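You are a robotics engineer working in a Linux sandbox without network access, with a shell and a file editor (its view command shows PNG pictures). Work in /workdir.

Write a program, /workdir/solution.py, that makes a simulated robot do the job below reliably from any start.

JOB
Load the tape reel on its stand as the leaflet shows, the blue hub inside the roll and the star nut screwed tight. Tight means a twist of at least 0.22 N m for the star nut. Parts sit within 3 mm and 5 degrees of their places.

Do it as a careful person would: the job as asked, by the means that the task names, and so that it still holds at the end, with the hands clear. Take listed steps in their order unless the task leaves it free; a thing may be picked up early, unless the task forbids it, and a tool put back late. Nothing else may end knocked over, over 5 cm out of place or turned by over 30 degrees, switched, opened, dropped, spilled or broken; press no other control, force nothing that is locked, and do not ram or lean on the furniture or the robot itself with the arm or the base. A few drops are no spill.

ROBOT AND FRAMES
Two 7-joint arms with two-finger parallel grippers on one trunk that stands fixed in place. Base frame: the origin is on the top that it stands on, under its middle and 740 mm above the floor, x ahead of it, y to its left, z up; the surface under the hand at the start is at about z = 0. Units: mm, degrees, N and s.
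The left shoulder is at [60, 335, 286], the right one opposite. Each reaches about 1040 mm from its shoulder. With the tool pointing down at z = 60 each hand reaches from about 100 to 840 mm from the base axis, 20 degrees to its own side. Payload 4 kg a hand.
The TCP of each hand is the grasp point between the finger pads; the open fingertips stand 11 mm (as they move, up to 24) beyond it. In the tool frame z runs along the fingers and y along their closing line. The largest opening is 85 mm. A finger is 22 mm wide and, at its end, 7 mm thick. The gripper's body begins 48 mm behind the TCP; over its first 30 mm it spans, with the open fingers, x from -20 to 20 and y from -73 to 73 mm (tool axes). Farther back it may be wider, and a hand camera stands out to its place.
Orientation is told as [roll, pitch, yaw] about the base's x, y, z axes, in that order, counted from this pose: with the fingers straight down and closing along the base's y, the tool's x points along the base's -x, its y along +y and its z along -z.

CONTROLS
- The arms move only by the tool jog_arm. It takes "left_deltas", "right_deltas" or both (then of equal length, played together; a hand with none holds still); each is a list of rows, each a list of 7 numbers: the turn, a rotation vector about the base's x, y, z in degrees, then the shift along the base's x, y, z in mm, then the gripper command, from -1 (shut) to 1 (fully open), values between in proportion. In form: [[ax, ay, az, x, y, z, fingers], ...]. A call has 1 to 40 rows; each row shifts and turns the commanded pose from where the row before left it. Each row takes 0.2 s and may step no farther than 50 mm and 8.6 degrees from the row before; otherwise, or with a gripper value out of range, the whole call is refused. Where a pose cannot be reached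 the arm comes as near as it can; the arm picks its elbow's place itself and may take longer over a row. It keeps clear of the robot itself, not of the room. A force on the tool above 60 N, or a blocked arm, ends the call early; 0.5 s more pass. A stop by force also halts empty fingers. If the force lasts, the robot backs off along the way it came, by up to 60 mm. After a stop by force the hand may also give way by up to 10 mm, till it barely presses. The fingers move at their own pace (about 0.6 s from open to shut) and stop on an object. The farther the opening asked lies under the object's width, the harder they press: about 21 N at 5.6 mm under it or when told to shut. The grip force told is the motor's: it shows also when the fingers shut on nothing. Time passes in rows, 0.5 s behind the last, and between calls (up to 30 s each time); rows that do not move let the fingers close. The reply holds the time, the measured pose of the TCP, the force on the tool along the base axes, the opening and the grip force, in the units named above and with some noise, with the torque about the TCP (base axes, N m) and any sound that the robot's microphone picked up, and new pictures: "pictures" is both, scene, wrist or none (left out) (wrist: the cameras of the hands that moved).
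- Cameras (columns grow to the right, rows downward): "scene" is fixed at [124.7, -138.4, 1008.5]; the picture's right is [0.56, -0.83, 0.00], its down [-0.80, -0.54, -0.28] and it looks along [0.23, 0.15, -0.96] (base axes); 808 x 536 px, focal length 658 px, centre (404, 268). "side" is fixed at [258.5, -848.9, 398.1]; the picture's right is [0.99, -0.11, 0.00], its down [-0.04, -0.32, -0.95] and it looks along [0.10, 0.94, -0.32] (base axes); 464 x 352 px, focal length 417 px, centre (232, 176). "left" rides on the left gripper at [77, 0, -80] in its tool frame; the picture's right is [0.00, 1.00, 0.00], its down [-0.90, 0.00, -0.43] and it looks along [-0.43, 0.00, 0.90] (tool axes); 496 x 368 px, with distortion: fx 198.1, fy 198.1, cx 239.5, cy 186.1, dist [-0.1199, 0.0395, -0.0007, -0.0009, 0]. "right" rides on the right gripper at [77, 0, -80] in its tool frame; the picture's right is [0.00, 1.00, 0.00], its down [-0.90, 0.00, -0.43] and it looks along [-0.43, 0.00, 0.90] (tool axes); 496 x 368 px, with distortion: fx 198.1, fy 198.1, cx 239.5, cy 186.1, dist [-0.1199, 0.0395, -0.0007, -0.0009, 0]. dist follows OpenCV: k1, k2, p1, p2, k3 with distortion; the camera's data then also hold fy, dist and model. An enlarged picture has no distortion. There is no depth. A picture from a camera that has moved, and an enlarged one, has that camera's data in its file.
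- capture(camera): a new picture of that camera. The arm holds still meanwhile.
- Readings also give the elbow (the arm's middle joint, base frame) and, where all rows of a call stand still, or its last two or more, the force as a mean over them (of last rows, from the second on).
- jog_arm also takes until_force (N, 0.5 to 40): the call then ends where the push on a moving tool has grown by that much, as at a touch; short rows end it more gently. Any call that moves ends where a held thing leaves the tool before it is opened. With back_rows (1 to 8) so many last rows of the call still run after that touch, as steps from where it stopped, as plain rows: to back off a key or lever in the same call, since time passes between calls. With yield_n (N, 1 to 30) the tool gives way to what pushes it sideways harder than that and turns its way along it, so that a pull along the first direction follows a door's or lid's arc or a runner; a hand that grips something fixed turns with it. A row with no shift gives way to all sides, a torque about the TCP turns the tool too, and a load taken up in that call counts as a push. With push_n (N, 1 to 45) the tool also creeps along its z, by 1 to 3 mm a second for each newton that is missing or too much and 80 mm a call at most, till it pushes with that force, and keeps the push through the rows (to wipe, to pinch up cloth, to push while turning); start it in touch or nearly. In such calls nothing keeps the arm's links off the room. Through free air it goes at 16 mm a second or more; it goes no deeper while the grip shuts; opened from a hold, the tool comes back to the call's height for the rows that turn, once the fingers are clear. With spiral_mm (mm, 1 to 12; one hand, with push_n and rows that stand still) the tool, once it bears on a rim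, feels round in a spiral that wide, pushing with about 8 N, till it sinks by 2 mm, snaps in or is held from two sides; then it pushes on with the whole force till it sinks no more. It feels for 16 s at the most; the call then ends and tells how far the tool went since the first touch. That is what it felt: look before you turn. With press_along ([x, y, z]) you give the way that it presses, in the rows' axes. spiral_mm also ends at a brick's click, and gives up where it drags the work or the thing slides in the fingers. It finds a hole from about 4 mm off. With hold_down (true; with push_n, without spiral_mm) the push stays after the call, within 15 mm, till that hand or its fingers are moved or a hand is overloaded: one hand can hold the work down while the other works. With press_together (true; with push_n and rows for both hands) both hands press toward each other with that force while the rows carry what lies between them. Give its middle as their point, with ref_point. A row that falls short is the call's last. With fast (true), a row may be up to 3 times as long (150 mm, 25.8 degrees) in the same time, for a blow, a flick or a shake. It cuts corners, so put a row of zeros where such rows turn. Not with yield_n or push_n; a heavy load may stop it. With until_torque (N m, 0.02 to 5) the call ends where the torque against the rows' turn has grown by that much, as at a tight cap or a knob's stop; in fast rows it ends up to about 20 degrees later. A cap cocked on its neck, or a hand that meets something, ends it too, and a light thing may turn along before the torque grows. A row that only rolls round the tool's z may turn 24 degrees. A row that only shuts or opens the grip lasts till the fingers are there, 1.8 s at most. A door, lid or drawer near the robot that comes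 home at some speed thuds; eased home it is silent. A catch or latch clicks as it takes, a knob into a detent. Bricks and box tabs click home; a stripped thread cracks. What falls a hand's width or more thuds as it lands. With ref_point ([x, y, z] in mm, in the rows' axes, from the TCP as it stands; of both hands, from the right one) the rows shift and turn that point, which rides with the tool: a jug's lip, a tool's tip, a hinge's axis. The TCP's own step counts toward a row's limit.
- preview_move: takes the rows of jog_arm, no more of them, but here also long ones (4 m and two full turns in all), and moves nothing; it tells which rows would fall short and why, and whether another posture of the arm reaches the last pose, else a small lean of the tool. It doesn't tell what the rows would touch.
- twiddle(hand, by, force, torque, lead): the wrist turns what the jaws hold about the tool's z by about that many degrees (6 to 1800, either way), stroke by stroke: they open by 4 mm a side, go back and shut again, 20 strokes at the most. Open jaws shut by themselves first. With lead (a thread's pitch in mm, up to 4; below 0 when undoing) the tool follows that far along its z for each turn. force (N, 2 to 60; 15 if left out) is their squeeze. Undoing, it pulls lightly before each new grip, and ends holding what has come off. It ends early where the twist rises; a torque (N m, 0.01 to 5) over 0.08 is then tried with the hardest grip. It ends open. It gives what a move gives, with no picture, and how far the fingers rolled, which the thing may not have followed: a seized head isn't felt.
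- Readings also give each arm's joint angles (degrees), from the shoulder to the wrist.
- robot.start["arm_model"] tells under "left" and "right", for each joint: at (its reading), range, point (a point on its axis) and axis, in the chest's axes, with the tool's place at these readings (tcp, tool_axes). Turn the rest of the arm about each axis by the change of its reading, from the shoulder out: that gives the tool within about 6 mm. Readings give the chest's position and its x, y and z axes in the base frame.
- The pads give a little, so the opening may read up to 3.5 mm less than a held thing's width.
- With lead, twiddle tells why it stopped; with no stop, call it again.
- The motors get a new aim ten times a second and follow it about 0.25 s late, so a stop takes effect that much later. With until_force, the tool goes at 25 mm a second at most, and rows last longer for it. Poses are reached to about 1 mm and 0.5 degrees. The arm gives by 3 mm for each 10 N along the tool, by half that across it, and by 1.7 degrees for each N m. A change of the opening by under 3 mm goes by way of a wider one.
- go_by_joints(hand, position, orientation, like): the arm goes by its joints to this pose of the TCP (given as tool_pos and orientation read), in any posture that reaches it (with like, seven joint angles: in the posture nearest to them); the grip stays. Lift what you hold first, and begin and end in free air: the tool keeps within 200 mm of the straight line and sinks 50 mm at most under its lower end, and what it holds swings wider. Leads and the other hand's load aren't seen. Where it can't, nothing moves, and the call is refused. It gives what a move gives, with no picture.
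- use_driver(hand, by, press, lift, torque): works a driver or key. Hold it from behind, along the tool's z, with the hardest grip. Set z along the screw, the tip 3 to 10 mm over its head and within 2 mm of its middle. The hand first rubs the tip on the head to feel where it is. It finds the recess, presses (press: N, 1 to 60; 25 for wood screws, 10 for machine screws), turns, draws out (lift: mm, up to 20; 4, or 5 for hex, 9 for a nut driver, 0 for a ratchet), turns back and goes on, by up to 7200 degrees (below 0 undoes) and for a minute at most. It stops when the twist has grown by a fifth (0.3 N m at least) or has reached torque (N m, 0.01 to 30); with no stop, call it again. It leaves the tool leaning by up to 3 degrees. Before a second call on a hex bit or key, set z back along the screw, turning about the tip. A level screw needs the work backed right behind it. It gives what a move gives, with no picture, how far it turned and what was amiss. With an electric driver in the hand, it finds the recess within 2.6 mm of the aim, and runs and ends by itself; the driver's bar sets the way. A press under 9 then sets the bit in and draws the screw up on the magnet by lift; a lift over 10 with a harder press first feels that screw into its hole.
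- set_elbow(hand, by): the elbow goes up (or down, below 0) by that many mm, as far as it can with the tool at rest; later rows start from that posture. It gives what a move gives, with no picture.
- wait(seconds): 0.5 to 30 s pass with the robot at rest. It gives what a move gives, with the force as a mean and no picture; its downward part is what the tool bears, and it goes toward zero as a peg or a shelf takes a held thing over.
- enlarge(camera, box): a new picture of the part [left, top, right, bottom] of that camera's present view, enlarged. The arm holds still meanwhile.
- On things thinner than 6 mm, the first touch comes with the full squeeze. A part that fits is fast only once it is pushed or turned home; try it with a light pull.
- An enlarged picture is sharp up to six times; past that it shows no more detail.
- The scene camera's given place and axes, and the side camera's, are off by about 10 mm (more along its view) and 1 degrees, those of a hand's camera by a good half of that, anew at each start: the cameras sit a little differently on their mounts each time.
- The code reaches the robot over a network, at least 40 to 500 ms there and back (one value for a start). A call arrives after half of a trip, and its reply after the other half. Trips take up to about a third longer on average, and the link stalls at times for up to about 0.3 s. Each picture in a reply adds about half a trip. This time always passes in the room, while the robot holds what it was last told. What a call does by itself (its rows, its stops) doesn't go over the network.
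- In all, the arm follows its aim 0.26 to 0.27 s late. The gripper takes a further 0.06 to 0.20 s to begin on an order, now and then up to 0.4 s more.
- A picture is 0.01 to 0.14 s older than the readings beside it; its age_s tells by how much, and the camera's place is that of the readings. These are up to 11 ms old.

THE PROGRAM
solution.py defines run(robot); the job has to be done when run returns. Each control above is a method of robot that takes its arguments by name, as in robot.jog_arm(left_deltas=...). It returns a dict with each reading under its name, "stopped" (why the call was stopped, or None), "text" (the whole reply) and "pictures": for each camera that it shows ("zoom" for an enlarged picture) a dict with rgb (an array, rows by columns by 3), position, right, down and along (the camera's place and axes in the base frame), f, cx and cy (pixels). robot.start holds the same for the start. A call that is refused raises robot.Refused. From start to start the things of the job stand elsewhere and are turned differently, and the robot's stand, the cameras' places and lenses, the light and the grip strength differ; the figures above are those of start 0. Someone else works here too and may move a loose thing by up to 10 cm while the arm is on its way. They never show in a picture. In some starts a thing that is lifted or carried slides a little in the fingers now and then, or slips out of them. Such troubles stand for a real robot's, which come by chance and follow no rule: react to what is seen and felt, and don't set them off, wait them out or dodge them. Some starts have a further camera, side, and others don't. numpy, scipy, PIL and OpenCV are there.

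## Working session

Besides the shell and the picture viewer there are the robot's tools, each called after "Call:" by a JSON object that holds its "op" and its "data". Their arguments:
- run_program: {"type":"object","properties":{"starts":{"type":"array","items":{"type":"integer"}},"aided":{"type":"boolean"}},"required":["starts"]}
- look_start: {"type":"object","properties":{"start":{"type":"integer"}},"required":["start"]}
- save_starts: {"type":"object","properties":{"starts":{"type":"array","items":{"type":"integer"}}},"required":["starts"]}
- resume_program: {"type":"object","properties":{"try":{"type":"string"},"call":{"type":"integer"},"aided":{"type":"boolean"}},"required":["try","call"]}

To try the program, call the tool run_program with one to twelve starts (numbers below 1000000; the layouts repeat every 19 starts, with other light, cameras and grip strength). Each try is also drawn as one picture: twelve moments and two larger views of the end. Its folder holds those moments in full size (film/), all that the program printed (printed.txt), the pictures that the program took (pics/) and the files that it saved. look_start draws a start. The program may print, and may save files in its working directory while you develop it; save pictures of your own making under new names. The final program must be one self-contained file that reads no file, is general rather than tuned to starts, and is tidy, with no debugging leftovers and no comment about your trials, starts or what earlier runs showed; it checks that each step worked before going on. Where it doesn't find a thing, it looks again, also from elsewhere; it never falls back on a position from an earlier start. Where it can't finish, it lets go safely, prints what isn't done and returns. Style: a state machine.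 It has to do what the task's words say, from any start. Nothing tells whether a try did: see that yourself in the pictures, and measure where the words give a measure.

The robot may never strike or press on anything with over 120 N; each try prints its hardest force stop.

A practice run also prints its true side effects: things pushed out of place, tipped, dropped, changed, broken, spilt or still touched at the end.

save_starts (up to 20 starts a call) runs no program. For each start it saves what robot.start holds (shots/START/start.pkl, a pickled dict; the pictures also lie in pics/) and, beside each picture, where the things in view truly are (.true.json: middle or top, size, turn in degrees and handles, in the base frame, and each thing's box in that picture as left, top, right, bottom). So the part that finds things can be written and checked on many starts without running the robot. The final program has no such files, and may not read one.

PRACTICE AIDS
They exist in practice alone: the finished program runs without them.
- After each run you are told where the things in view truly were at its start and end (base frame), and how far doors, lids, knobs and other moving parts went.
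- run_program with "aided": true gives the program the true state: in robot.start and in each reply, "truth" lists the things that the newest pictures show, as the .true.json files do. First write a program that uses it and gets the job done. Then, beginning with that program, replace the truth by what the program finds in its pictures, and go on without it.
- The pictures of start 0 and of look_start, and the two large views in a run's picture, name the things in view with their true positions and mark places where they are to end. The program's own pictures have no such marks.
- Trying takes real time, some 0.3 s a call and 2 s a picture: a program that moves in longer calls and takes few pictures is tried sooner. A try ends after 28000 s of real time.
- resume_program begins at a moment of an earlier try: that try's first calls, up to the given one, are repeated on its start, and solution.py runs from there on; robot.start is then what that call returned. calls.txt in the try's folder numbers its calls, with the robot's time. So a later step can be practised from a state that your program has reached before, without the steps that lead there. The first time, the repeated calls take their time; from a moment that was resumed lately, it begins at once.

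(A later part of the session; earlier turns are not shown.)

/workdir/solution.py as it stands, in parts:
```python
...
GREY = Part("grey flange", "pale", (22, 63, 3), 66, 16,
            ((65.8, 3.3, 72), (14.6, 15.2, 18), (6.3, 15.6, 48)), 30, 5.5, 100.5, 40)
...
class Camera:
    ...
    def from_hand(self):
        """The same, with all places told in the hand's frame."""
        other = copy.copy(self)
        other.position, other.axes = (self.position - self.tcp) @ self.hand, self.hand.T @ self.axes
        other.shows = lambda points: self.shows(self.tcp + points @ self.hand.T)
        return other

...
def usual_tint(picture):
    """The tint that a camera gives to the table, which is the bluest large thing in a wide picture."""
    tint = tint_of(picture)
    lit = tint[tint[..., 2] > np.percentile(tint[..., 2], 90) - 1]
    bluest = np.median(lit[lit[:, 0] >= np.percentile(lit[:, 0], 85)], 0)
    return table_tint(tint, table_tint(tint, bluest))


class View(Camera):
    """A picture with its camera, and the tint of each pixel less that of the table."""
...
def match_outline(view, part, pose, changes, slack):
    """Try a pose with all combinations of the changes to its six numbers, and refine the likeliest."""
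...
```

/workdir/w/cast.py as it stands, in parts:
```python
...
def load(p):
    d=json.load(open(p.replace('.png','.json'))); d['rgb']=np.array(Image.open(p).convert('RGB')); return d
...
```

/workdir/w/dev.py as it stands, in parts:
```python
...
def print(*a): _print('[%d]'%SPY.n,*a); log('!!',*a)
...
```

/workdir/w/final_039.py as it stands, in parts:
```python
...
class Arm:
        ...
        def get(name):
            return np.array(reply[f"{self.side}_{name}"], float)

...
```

View /workdir/w/m127.png

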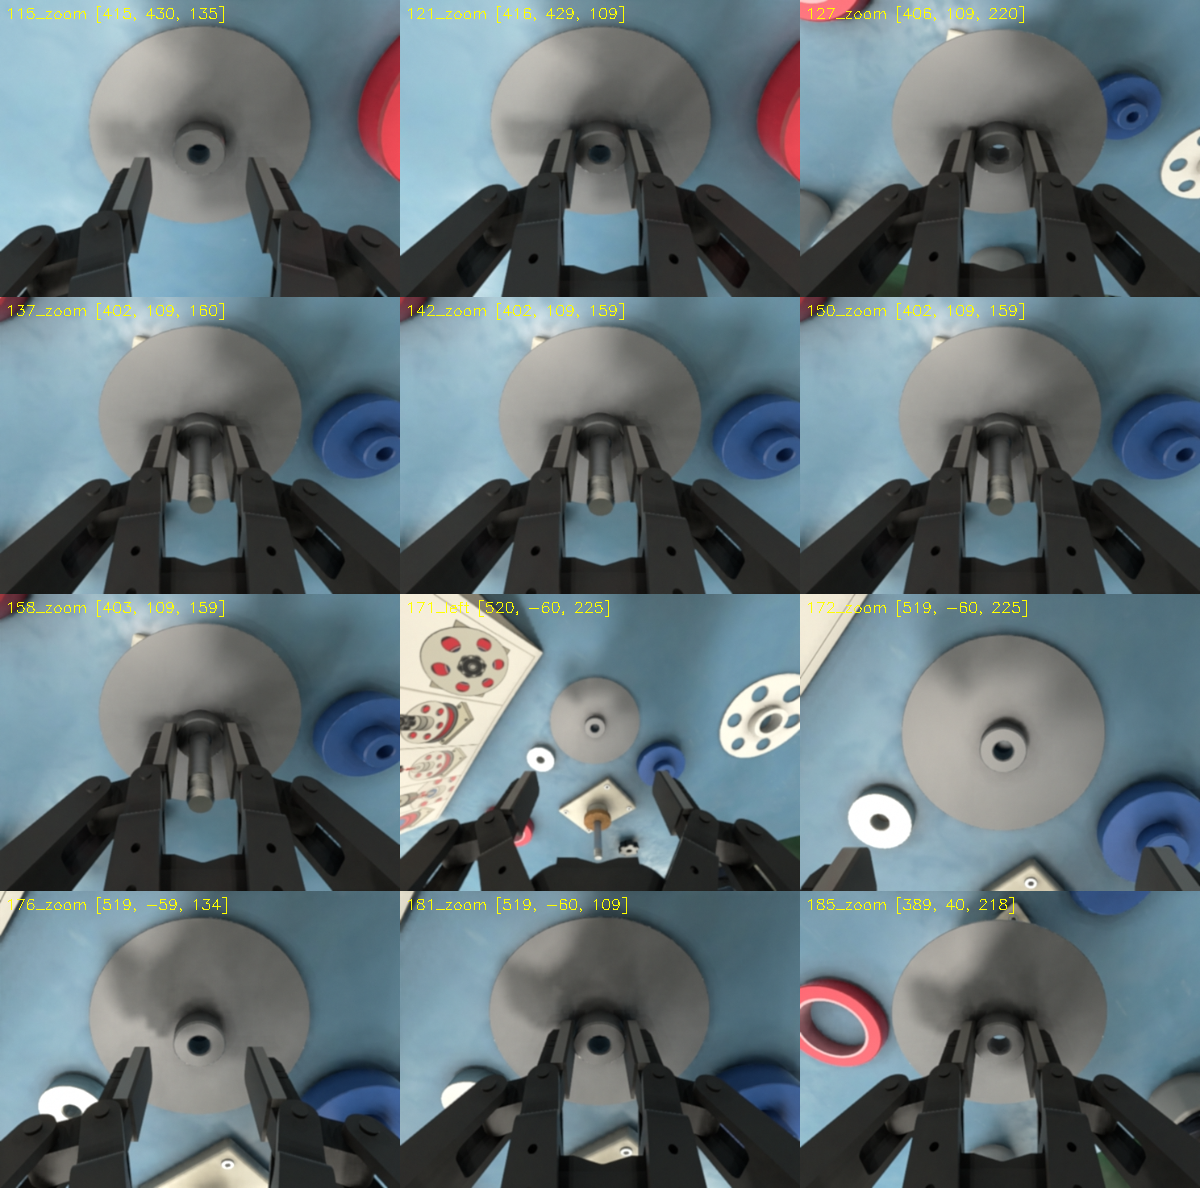

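```bash
cd /workdir && cat > w/s127.py <<'EOF'
import sys,json,cv2,numpy as np
sys.path.insert(0,'/workdir')
from solution import *
np.set_printoptions(precision=2,suppress=True,linewidth=200)
D='runs/040_start127/pics/'
def pic(n):
    j=json.load(open(D+n+'.json')); j['rgb']=cv2.imread(D+n+'.png')[...,::-1].copy(); return j
print({k:v for k,v in pic('137_zoom').items() if k!='rgb'})
t=usual_tint(pic('000_left'))
h0=None
for n in ('121_zoom','127_zoom','137_zoom','142_zoom','150_zoom','158_zoom','181_zoom','185_zoom'):
    p=pic(n); v=View(p,t,np.zeros(6),30.); 
    if int(n[:3]) in range(130,160): v.posts=[(np.array([332,90.]),6,100.5)]
    vh=v.from_hand()
    if h0 is None: h0,s=match_outline(vh,GREY,np.array([0,0,-29,0,0,0.]),(np.arange(-6,7,2),np.arange(-6,7,2),np.arange(-6,7,2),0,0,0),(3,3,5,0,0,0))
    h,s=match_outline(vh,GREY,h0,(0,0,np.arange(-14,11,1.),0,0,0),(0,1,5,0,0,0))
    h2,s2=match_outline(vh,GREY,h0,(np.arange(-6,7,2),np.arange(-2,3,2),np.arange(-14,11,1.),0,0,0),(3,3,5,0,0,0))
    h3,s3=match_outline(vh,GREY,h0,(np.arange(-14,15,2),0,np.arange(-14,11,3.),0,np.arange(-30,31,6),0),(8,1,6,1,15,0))
    print(n,round(p['f']),v.tcp,'|',h[:3],round(s,2),'|',h2[:3],round(s2,2),'|',h3[:5],round(s3,2))
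EOF
python w/s127.py; grep -n "def match_outline" -A42 solution.py
```

```text
{'position': [402.0, 109.4, 159.7], 'right': [0.2602, -0.9655, 0.0008], 'down': [-0.8876, -0.2388, 0.3939], 'along': [-0.3801, -0.1031, -0.9192], 'f': 252.8, 'cx': 243.7, 'cy': 133.0, 'age_s': 0.014}
121_zoom 261 [341.33 409.54  29.28] | [ -2.27   2.43 -30.43] 0.83 | [ -2.28   2.37 -30.47] 0.86 | [ -2.22   2.13 -30.44   0.97   0.01] 0.95
127_zoom 256 [331.66  89.08 139.45] | [ -2.27   2.38 -30.3 ] 0.65 | [ -2.85   1.77 -29.91] 0.76 | [ -2.52   2.05 -30.43   1.36  -0.43] 0.82
137_zoom 253 [330.96  90.2   76.54] | [ -2.27   2.24 -37.58] 0.79 | [ -2.14   2.21 -37.68] 0.77 | [ -2.05   2.21 -36.86   0.42  -1.87] 0.79
142_zoom 253 [331.35  90.07  75.66] | [ -2.27   2.04 -37.84] 0.6 | [ -1.74   2.11 -38.44] 0.75 | [ -1.62   2.09 -37.01   0.54  -3.  ] 0.8
150_zoom 253 [331.28  89.87  75.72] | [ -2.27   2.03 -37.89] 0.63 | [ -1.77   2.11 -38.54] 0.74 | [ -1.65   2.02 -36.98   0.74  -3.07] 0.81
158_zoom 253 [331.52  89.96  75.63] | [ -2.27   2.1  -37.71] 0.66 | [ -1.76   2.14 -38.12] 0.76 | [ -1.62   2.08 -36.84   0.66  -2.89] 0.81
181_zoom 260 [460.07 -10.59  29.07] | [ -2.27   2.2  -29.84] 0.87 | [ -2.34   2.2  -29.81] 0.88 | [ -2.36   2.18 -29.77  -0.01   0.37] 0.89
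185_zoom 255 [329.89  89.46 138.18] | [ -2.27   1.85 -29.79] 0.8 | [ -2.6    1.81 -29.78] 0.89 | [ -2.55   1.9  -28.27   0.76  -4.3 ] 0.82
405:def match_outline(view, part, pose, changes, slack):
406-    """Try a pose with all combinations of the changes to its six numbers, and refine the likeliest."""
407-    poses = pose + np.stack(np.meshgrid(*changes, indexing="ij"), -1).reshape(-1, 6)
408-    score = contrast(view, part, poses, 1.0)
409-    fits = [fit_outline(view, part, pose, slack)]
410-    for _ in range(3):
411-        best = poses[score.argmax()]
412-        fits.append(fit_outline(view, part, best, slack))
413-        score[np.linalg.norm((poses - best) / (3, 3, 5, 9, 9, 12), axis=1) < 1] = 0
414-    return max(fits, key=lambda fit: fit[1])
415-
416-
417-def leeway(part, guess):
418-    """The slack for refining a guess; a level one stays level and keeps its height."""
419-    return 9, 9, *np.multiply((4, 6, 6), is_tilted(guess)), 20 * (part in STARS)
420-
421-
422-def locate(view, part, guess):
423-    """The pose of a part that lies near a guess, and how well it fits."""
424-    near = np.arange(-9, 9.1, 1.5)
425-    changes = (near, near, 0, 0, 0, np.arange(0, 60, 7.5) if part in STARS else 0)
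426-    return match_outline(view, part, guess, changes, leeway(part, guess))
427-
428-
429-def has_colour(view, part, poses):
430-    """At which of the poses the part's face would lie on its colour in the picture."""
431-    ring = at(np.mean(part.face[:2]) * unit(np.arange(0, 360, 20)), part.face[2] + 0.5)
432-    colours = view.colours(placed(ring, np.atleast_2d(poses)))
433-    return colours[part.colour].sum(1) > 0.4 * np.maximum(colours["any"].sum(1), 9)
434-
435-
436-def likeliest(view, part, poses):
437-    """Of many poses, a few unlike ones at which the picture has the part's colour and outline, best first."""
438-    poses = poses[has_colour(view, part, poses)]
439-    if part in STARS:
440-        poses = np.vstack([poses + (0, 0, 0, 0, 0, yaw) for yaw in range(0, 60, 15)])
441-    score = np.zeros(len(poses))
442-    tiles = np.floor(poses[:, :2] / 30) @ (1, 1000)
443-    for tile in np.unique(tiles):
444-        score[tiles == tile] = contrast(view, part, poses[tiles == tile], 2.2, 3)
445-    fits = []
446-    while len(fits) < 25 and score.any():
447-        best = poses[score.argmax()]
```

Call:
{"op": "run_program", "data": {"starts": [132,133,134,135,136,137,138,139,140,141,142,143], "aided": false}}

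```text
start 132: the program ran to its end; ended at 778 s after 329 calls; force stops 0; side effects: none; picture: runs/041_start132/film.png
truly, at the start (base frame, mm): cork brake ring middle [567.0, 118.0, 5.0], turned 15.0 degrees; grey flange middle [887.0, 31.0, 8.0], turned 118.0 degrees; fresh tape roll middle [600.0, -91.0, 10.0], turned 178.0 degrees; blue core hub middle [696.0, 27.0, 17.0], turned 171.0 degrees; white flange middle [245.0, 64.0, 8.0], turned -38.0 degrees; thrust collar middle [320.0, -105.0, 6.0], turned 115.0 degrees; star nut middle [475.0, 197.0, 11.0], turned -25.0 degrees; leaflet middle [453.0, -281.0, 133.0], turned -179.0 degrees
truly, at the end (base frame, mm): cork brake ring middle [540.0, 18.0, 35.0], turned 20.0 degrees; grey flange middle [540.0, 18.0, 48.0], turned 117.0 degrees; fresh tape roll middle [540.0, 18.0, 53.0], turned 178.0 degrees; blue core hub middle [540.0, 18.0, 60.0], turned 171.0 degrees; white flange middle [541.0, 18.0, 71.0], turned -38.0 degrees; thrust collar middle [540.0, 18.0, 85.0], turned 115.0 degrees; star nut middle [540.0, 18.0, 101.0], turned 2.0 degrees; leaflet middle [453.0, -281.0, 133.0], turned -179.0 degrees
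grasp: the cork ring is no longer where it was
The reel is loaded and the star nut is tight.

start 133: the program ran to its end; ended at 694 s after 298 calls; force stops 0; side effects: none; picture: runs/041_start133/film.png
truly, at the start (base frame, mm): cork brake ring middle [434.0, 265.0, 5.0], turned 2.0 degrees; grey flange middle [141.0, 116.0, 8.0], turned 73.0 degrees; fresh tape roll middle [445.0, 114.0, 10.0], turned 163.0 degrees; blue core hub middle [428.0, -30.0, 17.0], turned -91.0 degrees; white flange middle [331.0, -289.0, 8.0], turned -20.0 degrees; thrust collar middle [220.0, -46.0, 6.0], turned 100.0 degrees; star nut middle [485.0, -113.0, 11.0], turned -89.0 degrees; leaflet middle [658.0, -108.0, 133.0], turned -87.0 degrees
truly, at the end (base frame, mm): cork brake ring middle [332.0, -110.0, 35.0], turned 1.0 degrees; grey flange middle [332.0, -110.0, 48.0], turned 72.0 degrees; fresh tape roll middle [332.0, -110.0, 53.0], turned 162.0 degrees; blue core hub middle [332.0, -110.0, 60.0], turned -91.0 degrees; white flange middle [331.0, -110.0, 71.0], turned -20.0 degrees; thrust collar middle [332.0, -110.0, 85.0], turned 99.0 degrees; star nut middle [332.0, -110.0, 101.0], turned -43.0 degrees
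grasp: the cork ring is no longer where it was
The reel is loaded and the star nut is tight.

start 134: the program ran to its end; ended at 776 s after 312 calls; force stops 0; side effects: none; picture: runs/041_start134/film.png
truly, at the start (base frame, mm): cork brake ring middle [305.0, 64.0, 5.0], turned 22.0 degrees; grey flange middle [462.0, 529.0, 8.0], turned -108.0 degrees; fresh tape roll middle [370.0, 344.0, 10.0], turned -115.0 degrees; blue core hub middle [209.0, 383.0, 17.0], turned -179.0 degrees; white flange middle [155.0, -130.0, 8.0], turned -103.0 degrees; thrust collar middle [399.0, 52.0, 6.0], turned 32.0 degrees; star nut middle [362.0, -36.0, 11.0], turned -64.0 degrees; leaflet middle [649.0, 177.0, 133.0], turned -87.0 degrees
truly, at the end (base frame, mm): cork brake ring middle [332.0, 190.0, 35.0], turned 21.0 degrees; grey flange middle [332.0, 190.0, 48.0], turned -109.0 degrees; fresh tape roll middle [332.0, 190.0, 53.0], turned -114.0 degrees; blue core hub middle [332.0, 190.0, 60.0], turned -178.0 degrees; white flange middle [332.0, 190.0, 71.0], turned -100.0 degrees; thrust collar middle [332.0, 190.0, 85.0], turned 37.0 degrees; star nut middle [332.0, 190.0, 101.0], turned -18.0 degrees
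set_down: the left arm was stopped: stopped in row 8 (left hand): the held thing left the tool; the commanded pose is now the measured one
The reel is loaded and the star nut is tight.

start 135: the program ran to its end; ended at 847 s after 392 calls; force stops 0; side effects: none; picture: runs/041_start135/film.png
truly, at the start (base frame, mm): cork brake ring middle [311.0, -79.0, 5.0], turned -166.0 degrees; grey flange middle [165.0, -100.0, 8.0], turned 161.0 degrees; fresh tape roll middle [234.0, 86.0, 10.0], turned 157.0 degrees; blue core hub middle [694.0, 107.0, 17.0], turned 117.0 degrees; white flange middle [813.0, -134.0, 8.0], turned 177.0 degrees; thrust collar middle [634.0, -31.0, 6.0], turned -51.0 degrees; star nut middle [410.0, 76.0, 11.0], turned 49.0 degrees; leaflet middle [455.0, 311.0, 133.0], turned 5.0 degrees
truly, at the end (base frame, mm): cork brake ring middle [460.0, -18.0, 35.0], turned -166.0 degrees; grey flange middle [460.0, -18.0, 48.0], turned 162.0 degrees; fresh tape roll middle [460.0, -18.0, 53.0], turned 157.0 degrees; blue core hub middle [460.0, -18.0, 60.0], turned 117.0 degrees; white flange middle [460.0, -18.0, 71.0], turned 172.0 degrees; thrust collar middle [460.0, -18.0, 85.0], turned -51.0 degrees; star nut middle [460.0, -18.0, 101.0], turned 18.0 degrees; leaflet middle [455.0, 311.0, 133.0], turned 5.0 degrees
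seat: the fingers caught on something
grasp: the white flange is no longer where it was
set_down: the right arm was stopped: stopped in row 9 (right hand): the held thing left the tool; the commanded pose is now the measured one
carry: the right arm was stopped: stopped in row 8 (right hand): the held thing left the tool; the commanded pose is now the measured one
carry: the right arm was stopped: stopped in row 7 (right hand): the held thing left the tool; the commanded pose is now the measured one
The reel is loaded and the star nut is tight.

start 136: the program ran to its end; ended at 810 s after 358 calls; force stops 0; side effects: none; picture: runs/041_start136/film.png
truly, at the start (base frame, mm): cork brake ring middle [430.0, 130.0, 5.0], turned -133.0 degrees; grey flange middle [248.0, 307.0, 8.0], turned -81.0 degrees; fresh tape roll middle [448.0, 277.0, 10.0], turned -73.0 degrees; blue core hub middle [205.0, -13.0, 17.0], turned -1.0 degrees; white flange middle [296.0, -269.0, 8.0], turned -111.0 degrees; thrust collar middle [210.0, 133.0, 6.0], turned 38.0 degrees; star nut middle [469.0, -86.0, 11.0], turned 3.0 degrees; leaflet middle [659.0, 33.0, 133.0], turned -86.0 degrees
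truly, at the end (base frame, mm): cork brake ring middle [332.0, 90.0, 35.0], turned -125.0 degrees; grey flange middle [332.0, 90.0, 48.0], turned -80.0 degrees; fresh tape roll middle [332.0, 90.0, 53.0], turned -73.0 degrees; blue core hub middle [332.0, 90.0, 60.0], turned 5.0 degrees; white flange middle [332.0, 90.0, 71.0], turned -111.0 degrees; thrust collar middle [332.0, 90.0, 85.0], turned 31.0 degrees; star nut middle [332.0, 90.0, 101.0], turned 55.0 degrees
set_down: the left arm was stopped: stopped in row 5 (left hand): the held thing left the tool; the commanded pose is now the measured one
carry: the blue hub is no longer between the fingers
carry: the left arm was stopped: stopped in row 2 (left hand): the held thing left the tool; the commanded pose is now the measured one
carry: the thrust collar is no longer between the fingers
The reel is loaded and the star nut is tight.

start 137: the program ran to its end; ended at 650 s after 293 calls; force stops 0; side effects: none; picture: runs/041_start137/film.png
truly, at the start (base frame, mm): cork brake ring middle [276.0, 242.0, 5.0], turned 146.0 degrees; grey flange middle [361.0, 387.0, 8.0], turned -94.0 degrees; fresh tape roll middle [410.0, 228.0, 10.0], turned -91.0 degrees; blue core hub middle [186.0, 89.0, 17.0], turned -152.0 degrees; white flange middle [574.0, -203.0, 8.0], turned 132.0 degrees; thrust collar middle [445.0, -49.0, 6.0], turned 104.0 degrees; star nut middle [414.0, 62.0, 11.0], turned -19.0 degrees; leaflet middle [632.0, 155.0, 133.0], turned -81.0 degrees
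truly, at the end (base frame, mm): cork brake ring middle [332.0, 90.0, 35.0], turned 145.0 degrees; grey flange middle [332.0, 90.0, 48.0], turned -95.0 degrees; fresh tape roll middle [333.0, 90.0, 53.0], turned -91.0 degrees; blue core hub middle [332.0, 90.0, 60.0], turned -147.0 degrees; white flange middle [332.0, 90.0, 71.0], turned 132.0 degrees; thrust collar middle [332.0, 90.0, 85.0], turned 104.0 degrees; star nut middle [332.0, 90.0, 101.0], turned 97.0 degrees
The reel is loaded and the star nut is tight.

start 138: the program ran to its end; ended at 682 s after 299 calls; force stops 0; side effects: none; picture: runs/041_start138/film.png
truly, at the start (base frame, mm): cork brake ring middle [421.0, 99.0, 5.0], turned -20.0 degrees; grey flange middle [241.0, -217.0, 8.0], turned 22.0 degrees; fresh tape roll middle [311.0, 98.0, 10.0], turned -174.0 degrees; blue core hub middle [529.0, -209.0, 17.0], turned 30.0 degrees; white flange middle [756.0, 172.0, 8.0], turned 175.0 degrees; thrust collar middle [568.0, -48.0, 6.0], turned -49.0 degrees; star nut middle [596.0, 49.0, 11.0], turned -104.0 degrees; leaflet middle [408.0, 314.0, 133.0], turned -5.0 degrees
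truly, at the end (base frame, mm): cork brake ring middle [460.0, -18.0, 35.0], turned -20.0 degrees; grey flange middle [460.0, -18.0, 48.0], turned 22.0 degrees; fresh tape roll middle [460.0, -18.0, 53.0], turned -175.0 degrees; blue core hub middle [460.0, -18.0, 60.0], turned 30.0 degrees; white flange middle [461.0, -18.0, 71.0], turned 175.0 degrees; thrust collar middle [460.0, -18.0, 85.0], turned -50.0 degrees; star nut middle [460.0, -18.0, 101.0], turned -122.0 degrees; leaflet middle [408.0, 314.0, 133.0], turned -5.0 degrees
grasp: the white flange is no longer where it was
The reel is loaded and the star nut is tight.

start 139: the program ran to its end; ended at 712 s after 299 calls; force stops 0; side effects: none; picture: runs/041_start139/film.png
truly, at the start (base frame, mm): cork brake ring middle [434.0, -139.0, 5.0], turned 36.0 degrees; grey flange middle [191.0, -7.0, 8.0], turned -40.0 degrees; fresh tape roll middle [426.0, 118.0, 10.0], turned -179.0 degrees; blue core hub middle [680.0, -102.0, 17.0], turned -106.0 degrees; white flange middle [732.0, 70.0, 8.0], turned -104.0 degrees; thrust collar middle [560.0, 83.0, 6.0], turned 33.0 degrees; star nut middle [517.0, -150.0, 11.0], turned 145.0 degrees; leaflet middle [435.0, 317.0, 133.0], turned -4.0 degrees
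truly, at the end (base frame, mm): cork brake ring middle [460.0, -18.0, 35.0], turned 35.0 degrees; grey flange middle [460.0, -18.0, 48.0], turned -40.0 degrees; fresh tape roll middle [460.0, -18.0, 53.0], turned -179.0 degrees; blue core hub middle [460.0, -18.0, 60.0], turned -106.0 degrees; white flange middle [460.0, -17.0, 71.0], turned -104.0 degrees; thrust collar middle [460.0, -18.0, 85.0], turned 33.0 degrees; star nut middle [460.0, -18.0, 101.0], turned 177.0 degrees; leaflet middle [435.0, 317.0, 133.0], turned -4.0 degrees
The reel is loaded and the star nut is tight.

start 140: the program ran to its end; ended at 770 s after 334 calls; force stops 0; side effects: none; picture: runs/041_start140/film.png
truly, at the start (base frame, mm): cork brake ring middle [465.0, 214.0, 5.0], turned -2.0 degrees; grey flange middle [420.0, 380.0, 8.0], turned 26.0 degrees; fresh tape roll middle [447.0, -7.0, 10.0], turned 81.0 degrees; blue core hub middle [230.0, 192.0, 17.0], turned -118.0 degrees; white flange middle [306.0, -226.0, 8.0], turned 16.0 degrees; thrust collar middle [196.0, -33.0, 6.0], turned -146.0 degrees; star nut middle [211.0, 76.0, 11.0], turned -17.0 degrees; leaflet middle [654.0, 117.0, 133.0], turned -90.0 degrees
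truly, at the end (base frame, mm): cork brake ring middle [332.0, 90.0, 35.0], turned -1.0 degrees; grey flange middle [332.0, 90.0, 48.0], turned 25.0 degrees; fresh tape roll middle [332.0, 90.0, 53.0], turned 81.0 degrees; blue core hub middle [332.0, 90.0, 60.0], turned -116.0 degrees; white flange middle [333.0, 90.0, 71.0], turned 16.0 degrees; thrust collar middle [332.0, 90.0, 85.0], turned -147.0 degrees; star nut middle [332.0, 90.0, 101.0], turned -10.0 degrees
grasp: the star nut is no longer where it was
screw: the star nut isn't tight
The reel is loaded and the star nut is tight.

start 141: the program ran to its end; ended at 685 s after 329 calls; force stops 0; side effects: none; picture: runs/041_start141/film.png
truly, at the start (base frame, mm): cork brake ring middle [440.0, 92.0, 5.0], turned 147.0 degrees; grey flange middle [446.0, 424.0, 8.0], turned 107.0 degrees; fresh tape roll middle [217.0, 242.0, 10.0], turned 35.0 degrees; blue core hub middle [156.0, 92.0, 17.0], turned -10.0 degrees; white flange middle [477.0, -276.0, 8.0], turned 40.0 degrees; thrust collar middle [153.0, 0.0, 6.0], turned 147.0 degrees; star nut middle [371.0, 211.0, 11.0], turned -102.0 degrees; leaflet middle [660.0, 61.0, 133.0], turned -93.0 degrees
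truly, at the end (base frame, mm): cork brake ring middle [332.0, 90.0, 35.0], turned 149.0 degrees; grey flange middle [332.0, 90.0, 48.0], turned 106.0 degrees; fresh tape roll middle [332.0, 90.0, 53.0], turned 34.0 degrees; blue core hub middle [332.0, 90.0, 60.0], turned -10.0 degrees; white flange middle [332.0, 91.0, 71.0], turned 38.0 degrees; thrust collar middle [332.0, 90.0, 85.0], turned 148.0 degrees; star nut middle [332.0, 90.0, 101.0], turned 178.0 degrees
grasp: the grey flange is no longer where it was
carry: the white flange is no longer between the fingers
The reel is loaded and the star nut is tight.

start 142: the program ran to its end; ended at 706 s after 305 calls; force stops 0; side effects: none; picture: runs/041_start142/film.png
truly, at the start (base frame, mm): cork brake ring middle [185.0, 222.0, 5.0], turned 135.0 degrees; grey flange middle [271.0, 467.0, 8.0], turned -60.0 degrees; fresh tape roll middle [384.0, 297.0, 10.0], turned 94.0 degrees; blue core hub middle [400.0, 160.0, 17.0], turned -138.0 degrees; white flange middle [324.0, -286.0, 8.0], turned 34.0 degrees; thrust collar middle [377.0, -62.0, 6.0], turned -134.0 degrees; star nut middle [285.0, -12.0, 11.0], turned 147.0 degrees; leaflet middle [580.0, 67.0, 133.0], turned -89.0 degrees
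truly, at the end (base frame, mm): cork brake ring middle [282.0, 140.0, 35.0], turned 135.0 degrees; grey flange middle [282.0, 140.0, 48.0], turned -60.0 degrees; fresh tape roll middle [282.0, 140.0, 53.0], turned 94.0 degrees; blue core hub middle [282.0, 140.0, 60.0], turned -138.0 degrees; white flange middle [282.0, 141.0, 71.0], turned 33.0 degrees; thrust collar middle [282.0, 140.0, 85.0], turned -134.0 degrees; star nut middle [282.0, 140.0, 101.0], turned 169.0 degrees
The reel is loaded and the star nut is tight.

start 143: the program ran to its end; ended at 651 s after 302 calls; force stops 0; side effects: none; picture: runs/041_start143/film.png
truly, at the start (base frame, mm): cork brake ring middle [511.0, -98.0, 5.0], turned 98.0 degrees; grey flange middle [713.0, 148.0, 8.0], turned -120.0 degrees; fresh tape roll middle [695.0, -48.0, 10.0], turned 180.0 degrees; blue core hub middle [551.0, 127.0, 17.0], turned 129.0 degrees; white flange middle [241.0, -60.0, 8.0], turned 21.0 degrees; thrust collar middle [398.0, 127.0, 6.0], turned 141.0 degrees; star nut middle [392.0, -25.0, 11.0], turned -24.0 degrees; leaflet middle [500.0, -320.0, 133.0], turned -177.0 degrees
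truly, at the end (base frame, mm): cork brake ring middle [540.0, 18.0, 35.0], turned 97.0 degrees; grey flange middle [540.0, 18.0, 48.0], turned -120.0 degrees; fresh tape roll middle [540.0, 18.0, 53.0], turned 179.0 degrees; blue core hub middle [540.0, 18.0, 60.0], turned 133.0 degrees; white flange middle [540.0, 18.0, 71.0], turned 20.0 degrees; thrust collar middle [540.0, 18.0, 85.0], turned 136.0 degrees; star nut middle [540.0, 18.0, 101.0], turned 6.0 degrees; leaflet middle [500.0, -320.0, 133.0], turned -177.0 degrees
carry: the right arm was stopped: stopped in row 7 (right hand): the held thing left the tool; the commanded pose is now the measured one
The reel is loaded and the star nut is tight.
```

```bash
cd /workdir && tail -62 runs/041_start140/calls.txt | tr '\n' ';'; echo; echo; sed -n 40,190p runs/041_start135/calls.txt | grep -v jog_arm | tr '\n' ';'; echo; ls runs/041_start135/pics | grep png | sed -n 16,60p | tr '\n' ' '; python - <<'EOF'
import cv2,numpy as np,glob,json
fs=[f for f in sorted(glob.glob('runs/041_start135/pics/*.png')) if 60<=int(f.split('/')[-1][:3])<=260][:30]
ims=[]
for f in fs:
    im=cv2.resize(cv2.imread(f),(250,186)); j=json.load(open(f[:-3]+'json'))
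    cv2.putText(im,f.split('/')[-1][:-4]+' '+str([round(x) for x in j['position']]),(3,13),0,.42,(0,255,255),1); ims.append(im)
while len(ims)%6: ims.append(ims[0]*0)
cv2.imwrite('w/m135.png',np.vstack([np.hstack(ims[i:i+6]) for i in range(0,len(ims),6)]))
EOF
```

```text
273 504.1 s jog_arm;274 505.2 s jog_arm;275 507.0 s set_elbow;276 507.9 s jog_arm;277 508.1 s enlarge;278 513.4 s jog_arm;279 515.9 s jog_arm;280 516.8 s jog_arm;281 517.8 s jog_arm;282 518.7 s jog_arm;283 527.0 s twiddle;284 531.9 s jog_arm;285 540.2 s twiddle;286 545.2 s jog_arm;287 553.5 s twiddle;288 558.4 s jog_arm;289 566.7 s twiddle;290 571.6 s jog_arm;291 580.0 s twiddle;292 584.9 s jog_arm;293 593.2 s twiddle;294 598.1 s jog_arm;295 606.4 s twiddle;296 611.4 s jog_arm;297 619.7 s twiddle;298 624.6 s jog_arm;299 632.9 s twiddle;300 637.8 s jog_arm;301 646.1 s twiddle;302 651.1 s jog_arm;303 659.4 s twiddle;304 664.3 s jog_arm;305 672.6 s twiddle;306 677.5 s jog_arm;307 685.9 s twiddle;308 690.8 s jog_arm;309 699.1 s twiddle;310 704.0 s jog_arm;311 717.6 s twiddle;312 719.4 s jog_arm;313 729.0 s jog_arm;314 730.4 s jog_arm;315 732.1 s jog_arm;316 733.0 s jog_arm;317 734.4 s jog_arm;318 735.5 s jog_arm;319 736.4 s jog_arm;320 736.6 s enlarge;321 738.0 s jog_arm;322 740.5 s jog_arm;323 752.5 s twiddle;324 754.4 s jog_arm;325 755.7 s jog_arm;326 757.0 s jog_arm;327 758.8 s jog_arm;328 759.7 s jog_arm;329 761.0 s jog_arm;330 762.1 s jog_arm;331 762.3 s enlarge;332 765.4 s jog_arm;333 767.4 s jog_arm;334 770.2 s go_by_joints;

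41 115.5 s capture;42 117.7 s enlarge;46 123.6 s enlarge;52 130.6 s enlarge;57 137.4 s enlarge;67 157.2 s set_elbow;68 157.5 s enlarge;70 161.6 s capture;71 163.7 s enlarge;75 169.6 s enlarge;80 175.6 s enlarge;85 183.9 s enlarge;96 203.6 s enlarge;105 221.7 s enlarge;108 229.7 s go_by_joints;111 237.5 s capture;112 239.2 s enlarge;116 244.5 s enlarge;121 250.2 s enlarge;126 258.3 s enlarge;138 280.3 s set_elbow;139 280.5 s enlarge;141 284.2 s capture;142 286.0 s enlarge;146 292.3 s enlarge;152 299.6 s enlarge;157 307.8 s enlarge;168 325.6 s enlarge;171 334.0 s go_by_joints;174 342.2 s capture;175 343.8 s enlarge;179 350.8 s enlarge;185 359.6 s capture;187 363.6 s capture;188 365.3 s enlarge;
042_zoom.png 044_zoom.png 055_right.png 056_zoom.png 061_zoom.png 068_zoom.png 073_zoom.png 087_zoom.png 089_right.png 090_zoom.png 095_zoom.png 101_zoom.png 107_zoom.png 119_zoom.png 130_zoom.png 137_left.png 138_zoom.png 142_zoom.png 148_zoom.png 153_zoom.png 168_zoom.png 170_left.png 171_zoom.png 175_zoom.png 182_zoom.png 187_zoom.png 199_zoom.png 206_right.png 207_zoom.png 212_zoom.png 218_right.png 220_right.png 221_zoom.png 226_zoom.png 232_zoom.png 241_right.png 243_right.png 244_zoom.png 250_zoom.png 255_zoom.png 266_right.png 267_zoom.png 271_zoom.png 276_zoom.png 285_right.png 
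```

View /workdir/w/m135.png

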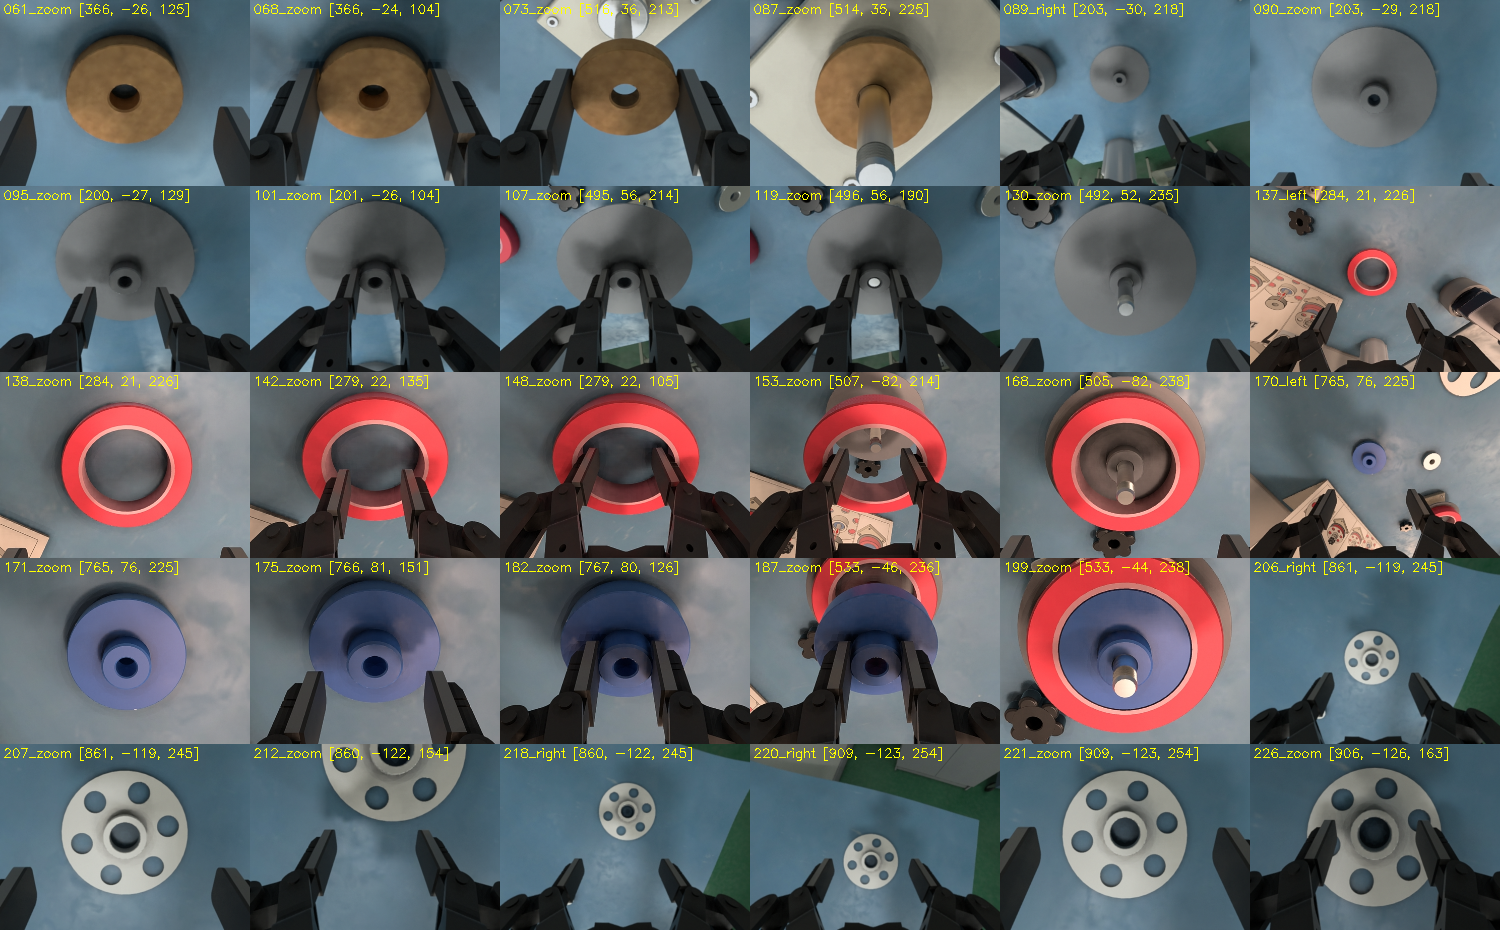

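```bash
cd /workdir && cmp solution.py w/final_039.py && cat > solution.py <<'EOF'
import numpy as np
def run(robot):
    s=robot.start
    side='left' if s['left_tool_pos'][2]<s['right_tool_pos'][2] else 'right'
    def nut():
        o=robot.capture(camera=side)
        return [(t['centre'],t['yaw']) for t in o.get('truth') or [] if 'nut' in t['name']]
    print(side,s[side+'_ft_torque'],s[side+'_orientation'],s[side+'_finger_gap'],nut())
    for i in range(8):
        o=robot.jog_arm(**{side+'_deltas':[[0,0,-.4,0,0,0,-1],[0]*6+[-1],[0]*6+[-1]]})
        print(o[side+'_ft_torque'][2],o[side+'_orientation'][2],o[side+'_finger_gap'],nut())
EOF
```

```text
(no output)
```

Call:
{"op": "resume_program", "data": {"try": "runs/041_start140", "call": 324, "aided": true}}

```text
start 140: the program ran to its end; ended at 755 s after 17 calls; force stops 0; side effects: reel nut is still touched; picture: runs/042_start140/film.png
truly, at the start (base frame, mm): cork brake ring middle [465.0, 214.0, 5.0], turned -2.0 degrees; grey flange middle [420.0, 380.0, 8.0], turned 26.0 degrees; fresh tape roll middle [447.0, -7.0, 10.0], turned 81.0 degrees; blue core hub middle [230.0, 192.0, 17.0], turned -118.0 degrees; white flange middle [306.0, -226.0, 8.0], turned 16.0 degrees; thrust collar middle [196.0, -33.0, 6.0], turned -146.0 degrees; star nut middle [211.0, 76.0, 11.0], turned -17.0 degrees; leaflet middle [654.0, 117.0, 133.0], turned -90.0 degrees
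truly, at the end (base frame, mm): cork brake ring middle [332.0, 90.0, 35.0], turned -1.0 degrees; grey flange middle [332.0, 90.0, 48.0], turned 25.0 degrees; fresh tape roll middle [331.0, 90.0, 53.0], turned 81.0 degrees; blue core hub middle [332.0, 90.0, 60.0], turned -116.0 degrees; white flange middle [332.0, 90.0, 71.0], turned 16.0 degrees; thrust collar middle [332.0, 90.0, 85.0], turned -148.0 degrees; star nut middle [332.0, 90.0, 101.0], turned -22.0 degrees; leaflet middle [654.0, 117.0, 133.0], turned -90.0 degrees
left [-0.02, -0.01, 0.0] [0.2, 0.4, 160.3] 42.8 [([332.0, 90.0, 101.0], -20.0)]
0.02 160.3 42.8 [([332.0, 90.0, 101.0], -20.0)]
0.26 160.1 42.8 [([332.0, 90.0, 101.0], -20.0)]
0.36 159.7 42.8 [([332.0, 90.0, 101.0], -20.0)]
0.25 159.4 42.8 [([332.0, 90.0, 101.0], -21.0)]
0.39 158.8 42.8 [([332.0, 90.0, 101.0], -21.0)]
0.29 158.6 42.8 [([332.0, 90.0, 101.0], -21.0)]
0.31 158.1 42.8 [([332.0, 90.0, 101.0], -22.0)]
0.27 157.8 42.8 [([332.0, 90.0, 101.0], -22.0)]
```

```bash
cd /workdir && cp solution.py w/m_twist.py && cp w/final_039.py solution.py && cmp solution.py runs/041_start140/solution.py && echo "restored, same as the tried file" && grep -h "twist\|twiddle" runs/038_start*/log.txt | grep -v "twiddle None" | cut -c1-260; grep -h "twiddle" runs/038_start9/log.txt | tail -4 | cut -c1-260; tail -3 runs/042_start140/calls.txt
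```

```text
restored, same as the tried file
[338 809s] twiddle the twist at the wrist rose to the torque asked for [460.56 -17.62 121.88] -22 64.1 10.0 2 [([460.0, -18.0, 101.0], 134.0, 0)]
[340 812s] twist [-0.03 -0.02 -0.03] stopped in row 4 (right hand): the torque grew by the amount asked; the commanded pose is now the measured one 44.0 254.9
[326 684s] twiddle the twist at the wrist rose to the torque asked for [460.64 -18.35 122.98] -18 64.3 17.0 2 [([460.0, -18.0, 101.0], 18.0, 0)]
[328 687s] twist [ 0.02  0.01 -0.01] stopped in row 4 (right hand): the torque grew by the amount asked; the commanded pose is now the measured one 43.5 259.6
[322 777s] twiddle the twist at the wrist rose to the torque asked for [460.08 -17.57 122.43] -20 64.5 17.0 2 [([460.0, -18.0, 101.0], -122.0, 0)]
[324 780s] twist [ 0.03 -0.01 -0.07] stopped in row 3 (left hand): the torque grew by the amount asked; the commanded pose is now the measured one 43.7 179.1
[320 655s] twiddle the twist at the wrist rose to the torque asked for [282.26 139.52 122.05] -20 64.4 1.0 2 [([282.0, 140.0, 101.0], 163.0, 0)]
[322 658s] twist [ 0.02  0.02 -0.09] stopped in row 4 (right hand): the torque grew by the amount asked; the commanded pose is now the measured one 43.7 283.8
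[311 608s] twiddle None [282.36 139.72 121.85] -120 64.4 120.0 2 [([282.0, 140.0, 103.0], 64.0, 0)]
[314 622s] twiddle None [282.66 139.72 121.05] -120 64.4 120.0 2 [([282.0, 140.0, 102.0], -56.0, 0)]
[317 636s] twiddle None [282.26 139.52 121.45] -120 64.0 120.0 2 [([282.0, 140.0, 101.0], -176.0, 0)]
[320 655s] twiddle the twist at the wrist rose to the torque asked for [282.26 139.52 122.05] -20 64.4 1.0 2 [([282.0, 140.0, 101.0], 163.0, 0)]
339 752.9 s capture
340 754.3 s jog_arm
341 754.5 s capture
```

```bash
cd /workdir && cat > w/m_curve.py <<'EOF'
import numpy as np
def run(robot):
    s=robot.start
    side='left' if s['left_tool_pos'][2]<s['right_tool_pos'][2] else 'right'
    def nut():
        o=robot.capture(camera=side)
        return [t['yaw'] for t in o.get('truth') or [] if 'nut' in t['name']][0]
    o=robot.jog_arm(**{side+'_deltas':[[0]*6+[-1]]})
    o=robot.jog_arm(**{side+'_deltas':[[0]*6+[-1]]*3})
    print(side,o[side+'_ft_torque'],o[side+'_orientation'],o[side+'_finger_gap'],nut())
    out=[]
    for i in range(34):
        o=robot.jog_arm(**{side+'_deltas':[[0,0,-.75,0,0,0,-1]]*4+[[0]*6+[-1]]*2})
        out.append((o[side+'_orientation'][2],nut(),o[side+'_ft_torque'][2],o[side+'_finger_gap']))
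        if out[-1][2]>.8 or 'crack' in o['text']: print(o['text'][-200:]); break
    print(out)
EOF
cp w/m_curve.py solution.py
```

```text
(no output)
```

Call:
{"op": "resume_program", "data": {"try": "runs/041_start140", "call": 310, "aided": true}}

```text
start 140: the program ran to its end; ended at 779 s after 71 calls; force stops 0; side effects: reel nut is still touched; picture: runs/043_start140/film.png
truly, at the start (base frame, mm): cork brake ring middle [465.0, 214.0, 5.0], turned -2.0 degrees; grey flange middle [420.0, 380.0, 8.0], turned 26.0 degrees; fresh tape roll middle [447.0, -7.0, 10.0], turned 81.0 degrees; blue core hub middle [230.0, 192.0, 17.0], turned -118.0 degrees; white flange middle [306.0, -226.0, 8.0], turned 16.0 degrees; thrust collar middle [196.0, -33.0, 6.0], turned -146.0 degrees; star nut middle [211.0, 76.0, 11.0], turned -17.0 degrees; leaflet middle [654.0, 117.0, 133.0], turned -90.0 degrees
truly, at the end (base frame, mm): cork brake ring middle [332.0, 90.0, 35.0], turned -1.0 degrees; grey flange middle [332.0, 90.0, 48.0], turned 25.0 degrees; fresh tape roll middle [331.0, 90.0, 53.0], turned 80.0 degrees; blue core hub middle [332.0, 90.0, 60.0], turned -116.0 degrees; white flange middle [332.0, 90.0, 71.0], turned 14.0 degrees; thrust collar middle [332.0, 90.0, 85.0], turned -158.0 degrees; star nut middle [332.0, 90.0, 101.0], turned -56.0 degrees; leaflet middle [654.0, 117.0, 133.0], turned -90.0 degrees
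left [0.03, 0.02, 0.03] [0.5, 0.1, -159.6] 42.7 20.0
[(-162.5, 17.0, 0.1, 42.7), (-165.4, 15.0, 0.12, 42.7), (-168.6, 11.0, 0.1, 42.7), (-171.6, 8.0, 0.17, 42.7), (-174.3, 6.0, 0.15, 42.7), (-177.6, 2.0, 0.19, 42.7), (179.6, 0.0, 0.21, 42.7), (176.7, -3.0, 0.3, 42.7), (173.8, -6.0, 0.24, 42.7), (170.7, -9.0, 0.28, 42.7), (167.8, -12.0, 0.29, 42.7), (164.9, -15.0, 0.27, 42.7), (162.0, -18.0, 0.37, 42.7), (159.2, -21.0, 0.33, 42.7), (156.1, -24.0, 0.35, 42.7), (153.2, -27.0, 0.36, 42.7), (149.9, -30.0, 0.33, 42.7), (147.1, -32.0, 0.44, 43.2), (144.3, -35.0, 0.42, 43.2), (141.1, -38.0, 0.45, 43.2), (138.3, -41.0, 0.6, 43.2), (135.5, -43.0, 0.71, 43.2), (132.4, -46.0, 0.66, 43.2), (129.4, -49.0, 0.47, 43.2), (126.3, -50.0, 0.76, 44.0), (123.1, -52.0, 0.5, 44.4), (120.4, -52.0, 0.6, 45.3), (117.4, -53.0, 0.43, 45.4), (114.4, -54.0, 0.63, 46.0), (111.2, -54.0, 0.42, 46.7), (108.1, -55.0, 0.32, 47.2), (105.1, -55.0, 0.46, 47.2), (101.9, -55.0, 0.5, 47.6), (98.8, -56.0, 0.32, 47.6)]
```

```bash
cd /workdir && cp w/final_039.py solution.py && cmp solution.py runs/041_start140/solution.py && echo restored
```

```text
restored
```

```bash
cd /workdir && cat > w/m_end.py <<'EOF'
import numpy as np
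def run(robot):
    s=robot.start
    side='left' if s['left_tool_pos'][2]<s['right_tool_pos'][2] else 'right'
    def nut():
        o=robot.capture(camera=side)
        return [t['yaw'] for t in o.get('truth') or [] if 'nut' in t['name']][0]
    print(side,s[side+'_ft_torque'],s[side+'_orientation'],s[side+'_finger_gap'],nut())
    out=[]
    for i in range(12):
        o=robot.jog_arm(**{side+'_deltas':[[0,0,-.5,0,0,0,-1]]*3+[[0]*6+[-1]]*2})
        t=[o[side+'_ft_torque'][2]]+[robot.jog_arm(**{side+'_deltas':[[0]*6+[-1]]})[side+'_ft_torque'][2] for _ in range(2)]
        out.append((nut(),t))
    print(out)
EOF
cp w/m_end.py solution.py; for s in 137 139 142 143 133; do echo -n "$s: "; grep twiddle runs/041_start$s/calls.txt | tail -1; done
```

```text
137: 282 634.3 s twiddle
139: 288 693.5 s twiddle
142: 294 687.6 s twiddle
143: 291 634.0 s twiddle
133: 287 677.0 s twiddle
```

Call:
{"op": "resume_program", "data": {"try": "runs/041_start137", "call": 284, "aided": true}}

```text
start 137: the program ran to its end; ended at 674 s after 49 calls; force stops 0; side effects: reel nut is still touched; picture: runs/044_start137/film.png
truly, at the start (base frame, mm): cork brake ring middle [276.0, 242.0, 5.0], turned 146.0 degrees; grey flange middle [361.0, 387.0, 8.0], turned -94.0 degrees; fresh tape roll middle [410.0, 228.0, 10.0], turned -91.0 degrees; blue core hub middle [186.0, 89.0, 17.0], turned -152.0 degrees; white flange middle [574.0, -203.0, 8.0], turned 132.0 degrees; thrust collar middle [445.0, -49.0, 6.0], turned 104.0 degrees; star nut middle [414.0, 62.0, 11.0], turned -19.0 degrees; leaflet middle [632.0, 155.0, 133.0], turned -81.0 degrees
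truly, at the end (base frame, mm): cork brake ring middle [332.0, 90.0, 35.0], turned 146.0 degrees; grey flange middle [332.0, 90.0, 48.0], turned -95.0 degrees; fresh tape roll middle [332.0, 90.0, 53.0], turned -92.0 degrees; blue core hub middle [332.0, 90.0, 60.0], turned -147.0 degrees; white flange middle [333.0, 90.0, 71.0], turned 131.0 degrees; thrust collar middle [332.0, 90.0, 85.0], turned 100.0 degrees; star nut middle [332.0, 90.0, 101.0], turned 81.0 degrees; leaflet middle [632.0, 155.0, 133.0], turned -81.0 degrees
right [-0.03, -0.03, -0.05] [0.2, 0.0, -80.9] 43.1 98.0
[(97.0, [0.29, 0.21, 0.14]), (95.0, [0.26, 0.17, 0.1]), (94.0, [0.29, 0.13, 0.2]), (92.0, [0.28, 0.25, 0.15]), (91.0, [0.25, 0.27, 0.04]), (90.0, [0.28, 0.26, 0.16]), (88.0, [0.36, 0.2, 0.16]), (87.0, [0.4, 0.24, 0.16]), (85.0, [0.27, 0.27, 0.26]), (84.0, [0.31, 0.23, 0.24]), (83.0, [0.46, 0.22, 0.25]), (81.0, [0.39, 0.28, 0.08])]
```

Call:
{"op": "resume_program", "data": {"try": "runs/041_start142", "call": 296, "aided": true}}

```text
start 142: the program ran to its end; ended at 725 s after 49 calls; force stops 0; side effects: reel nut is still touched; picture: runs/045_start142/film.png
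truly, at the start (base frame, mm): cork brake ring middle [185.0, 222.0, 5.0], turned 135.0 degrees; grey flange middle [271.0, 467.0, 8.0], turned -60.0 degrees; fresh tape roll middle [384.0, 297.0, 10.0], turned 94.0 degrees; blue core hub middle [400.0, 160.0, 17.0], turned -138.0 degrees; white flange middle [324.0, -286.0, 8.0], turned 34.0 degrees; thrust collar middle [377.0, -62.0, 6.0], turned -134.0 degrees; star nut middle [285.0, -12.0, 11.0], turned 147.0 degrees; leaflet middle [580.0, 67.0, 133.0], turned -89.0 degrees
truly, at the end (base frame, mm): cork brake ring middle [282.0, 140.0, 35.0], turned 131.0 degrees; grey flange middle [271.0, 467.0, 8.0], turned -60.0 degrees; fresh tape roll middle [384.0, 297.0, 10.0], turned 94.0 degrees; blue core hub middle [400.0, 160.0, 17.0], turned -138.0 degrees; white flange middle [282.0, 141.0, 48.0], turned 33.0 degrees; thrust collar middle [282.0, 140.0, 62.0], turned -131.0 degrees; star nut middle [282.0, 140.0, 101.0], turned -165.0 degrees; leaflet middle [580.0, 67.0, 133.0], turned -89.0 degrees
right [0.0, -0.02, 0.03] [0.7, -0.5, -106.1] 43.7 -165.0
[(-165.0, [0.9, 0.89, 0.86]), (-165.0, [1.69, 1.64, 1.59]), (-165.0, [1.81, 1.76, 1.73]), (-165.0, [1.31, 1.3, 1.27]), (-165.0, [1.32, 1.31, 1.24]), (-165.0, [1.18, 1.25, 1.18]), (-165.0, [1.13, 1.19, 1.09]), (-165.0, [1.14, 1.06, 1.07]), (-165.0, [1.11, 1.06, 1.02]), (-165.0, [0.95, 1.02, 0.92]), (-165.0, [0.97, 0.94, 0.95]), (-165.0, [0.86, 0.85, 0.86])]
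```

```bash
cd /workdir && cp w/final_039.py solution.py && cmp solution.py runs/041_start140/solution.py && echo restored
```

```text
restored
```

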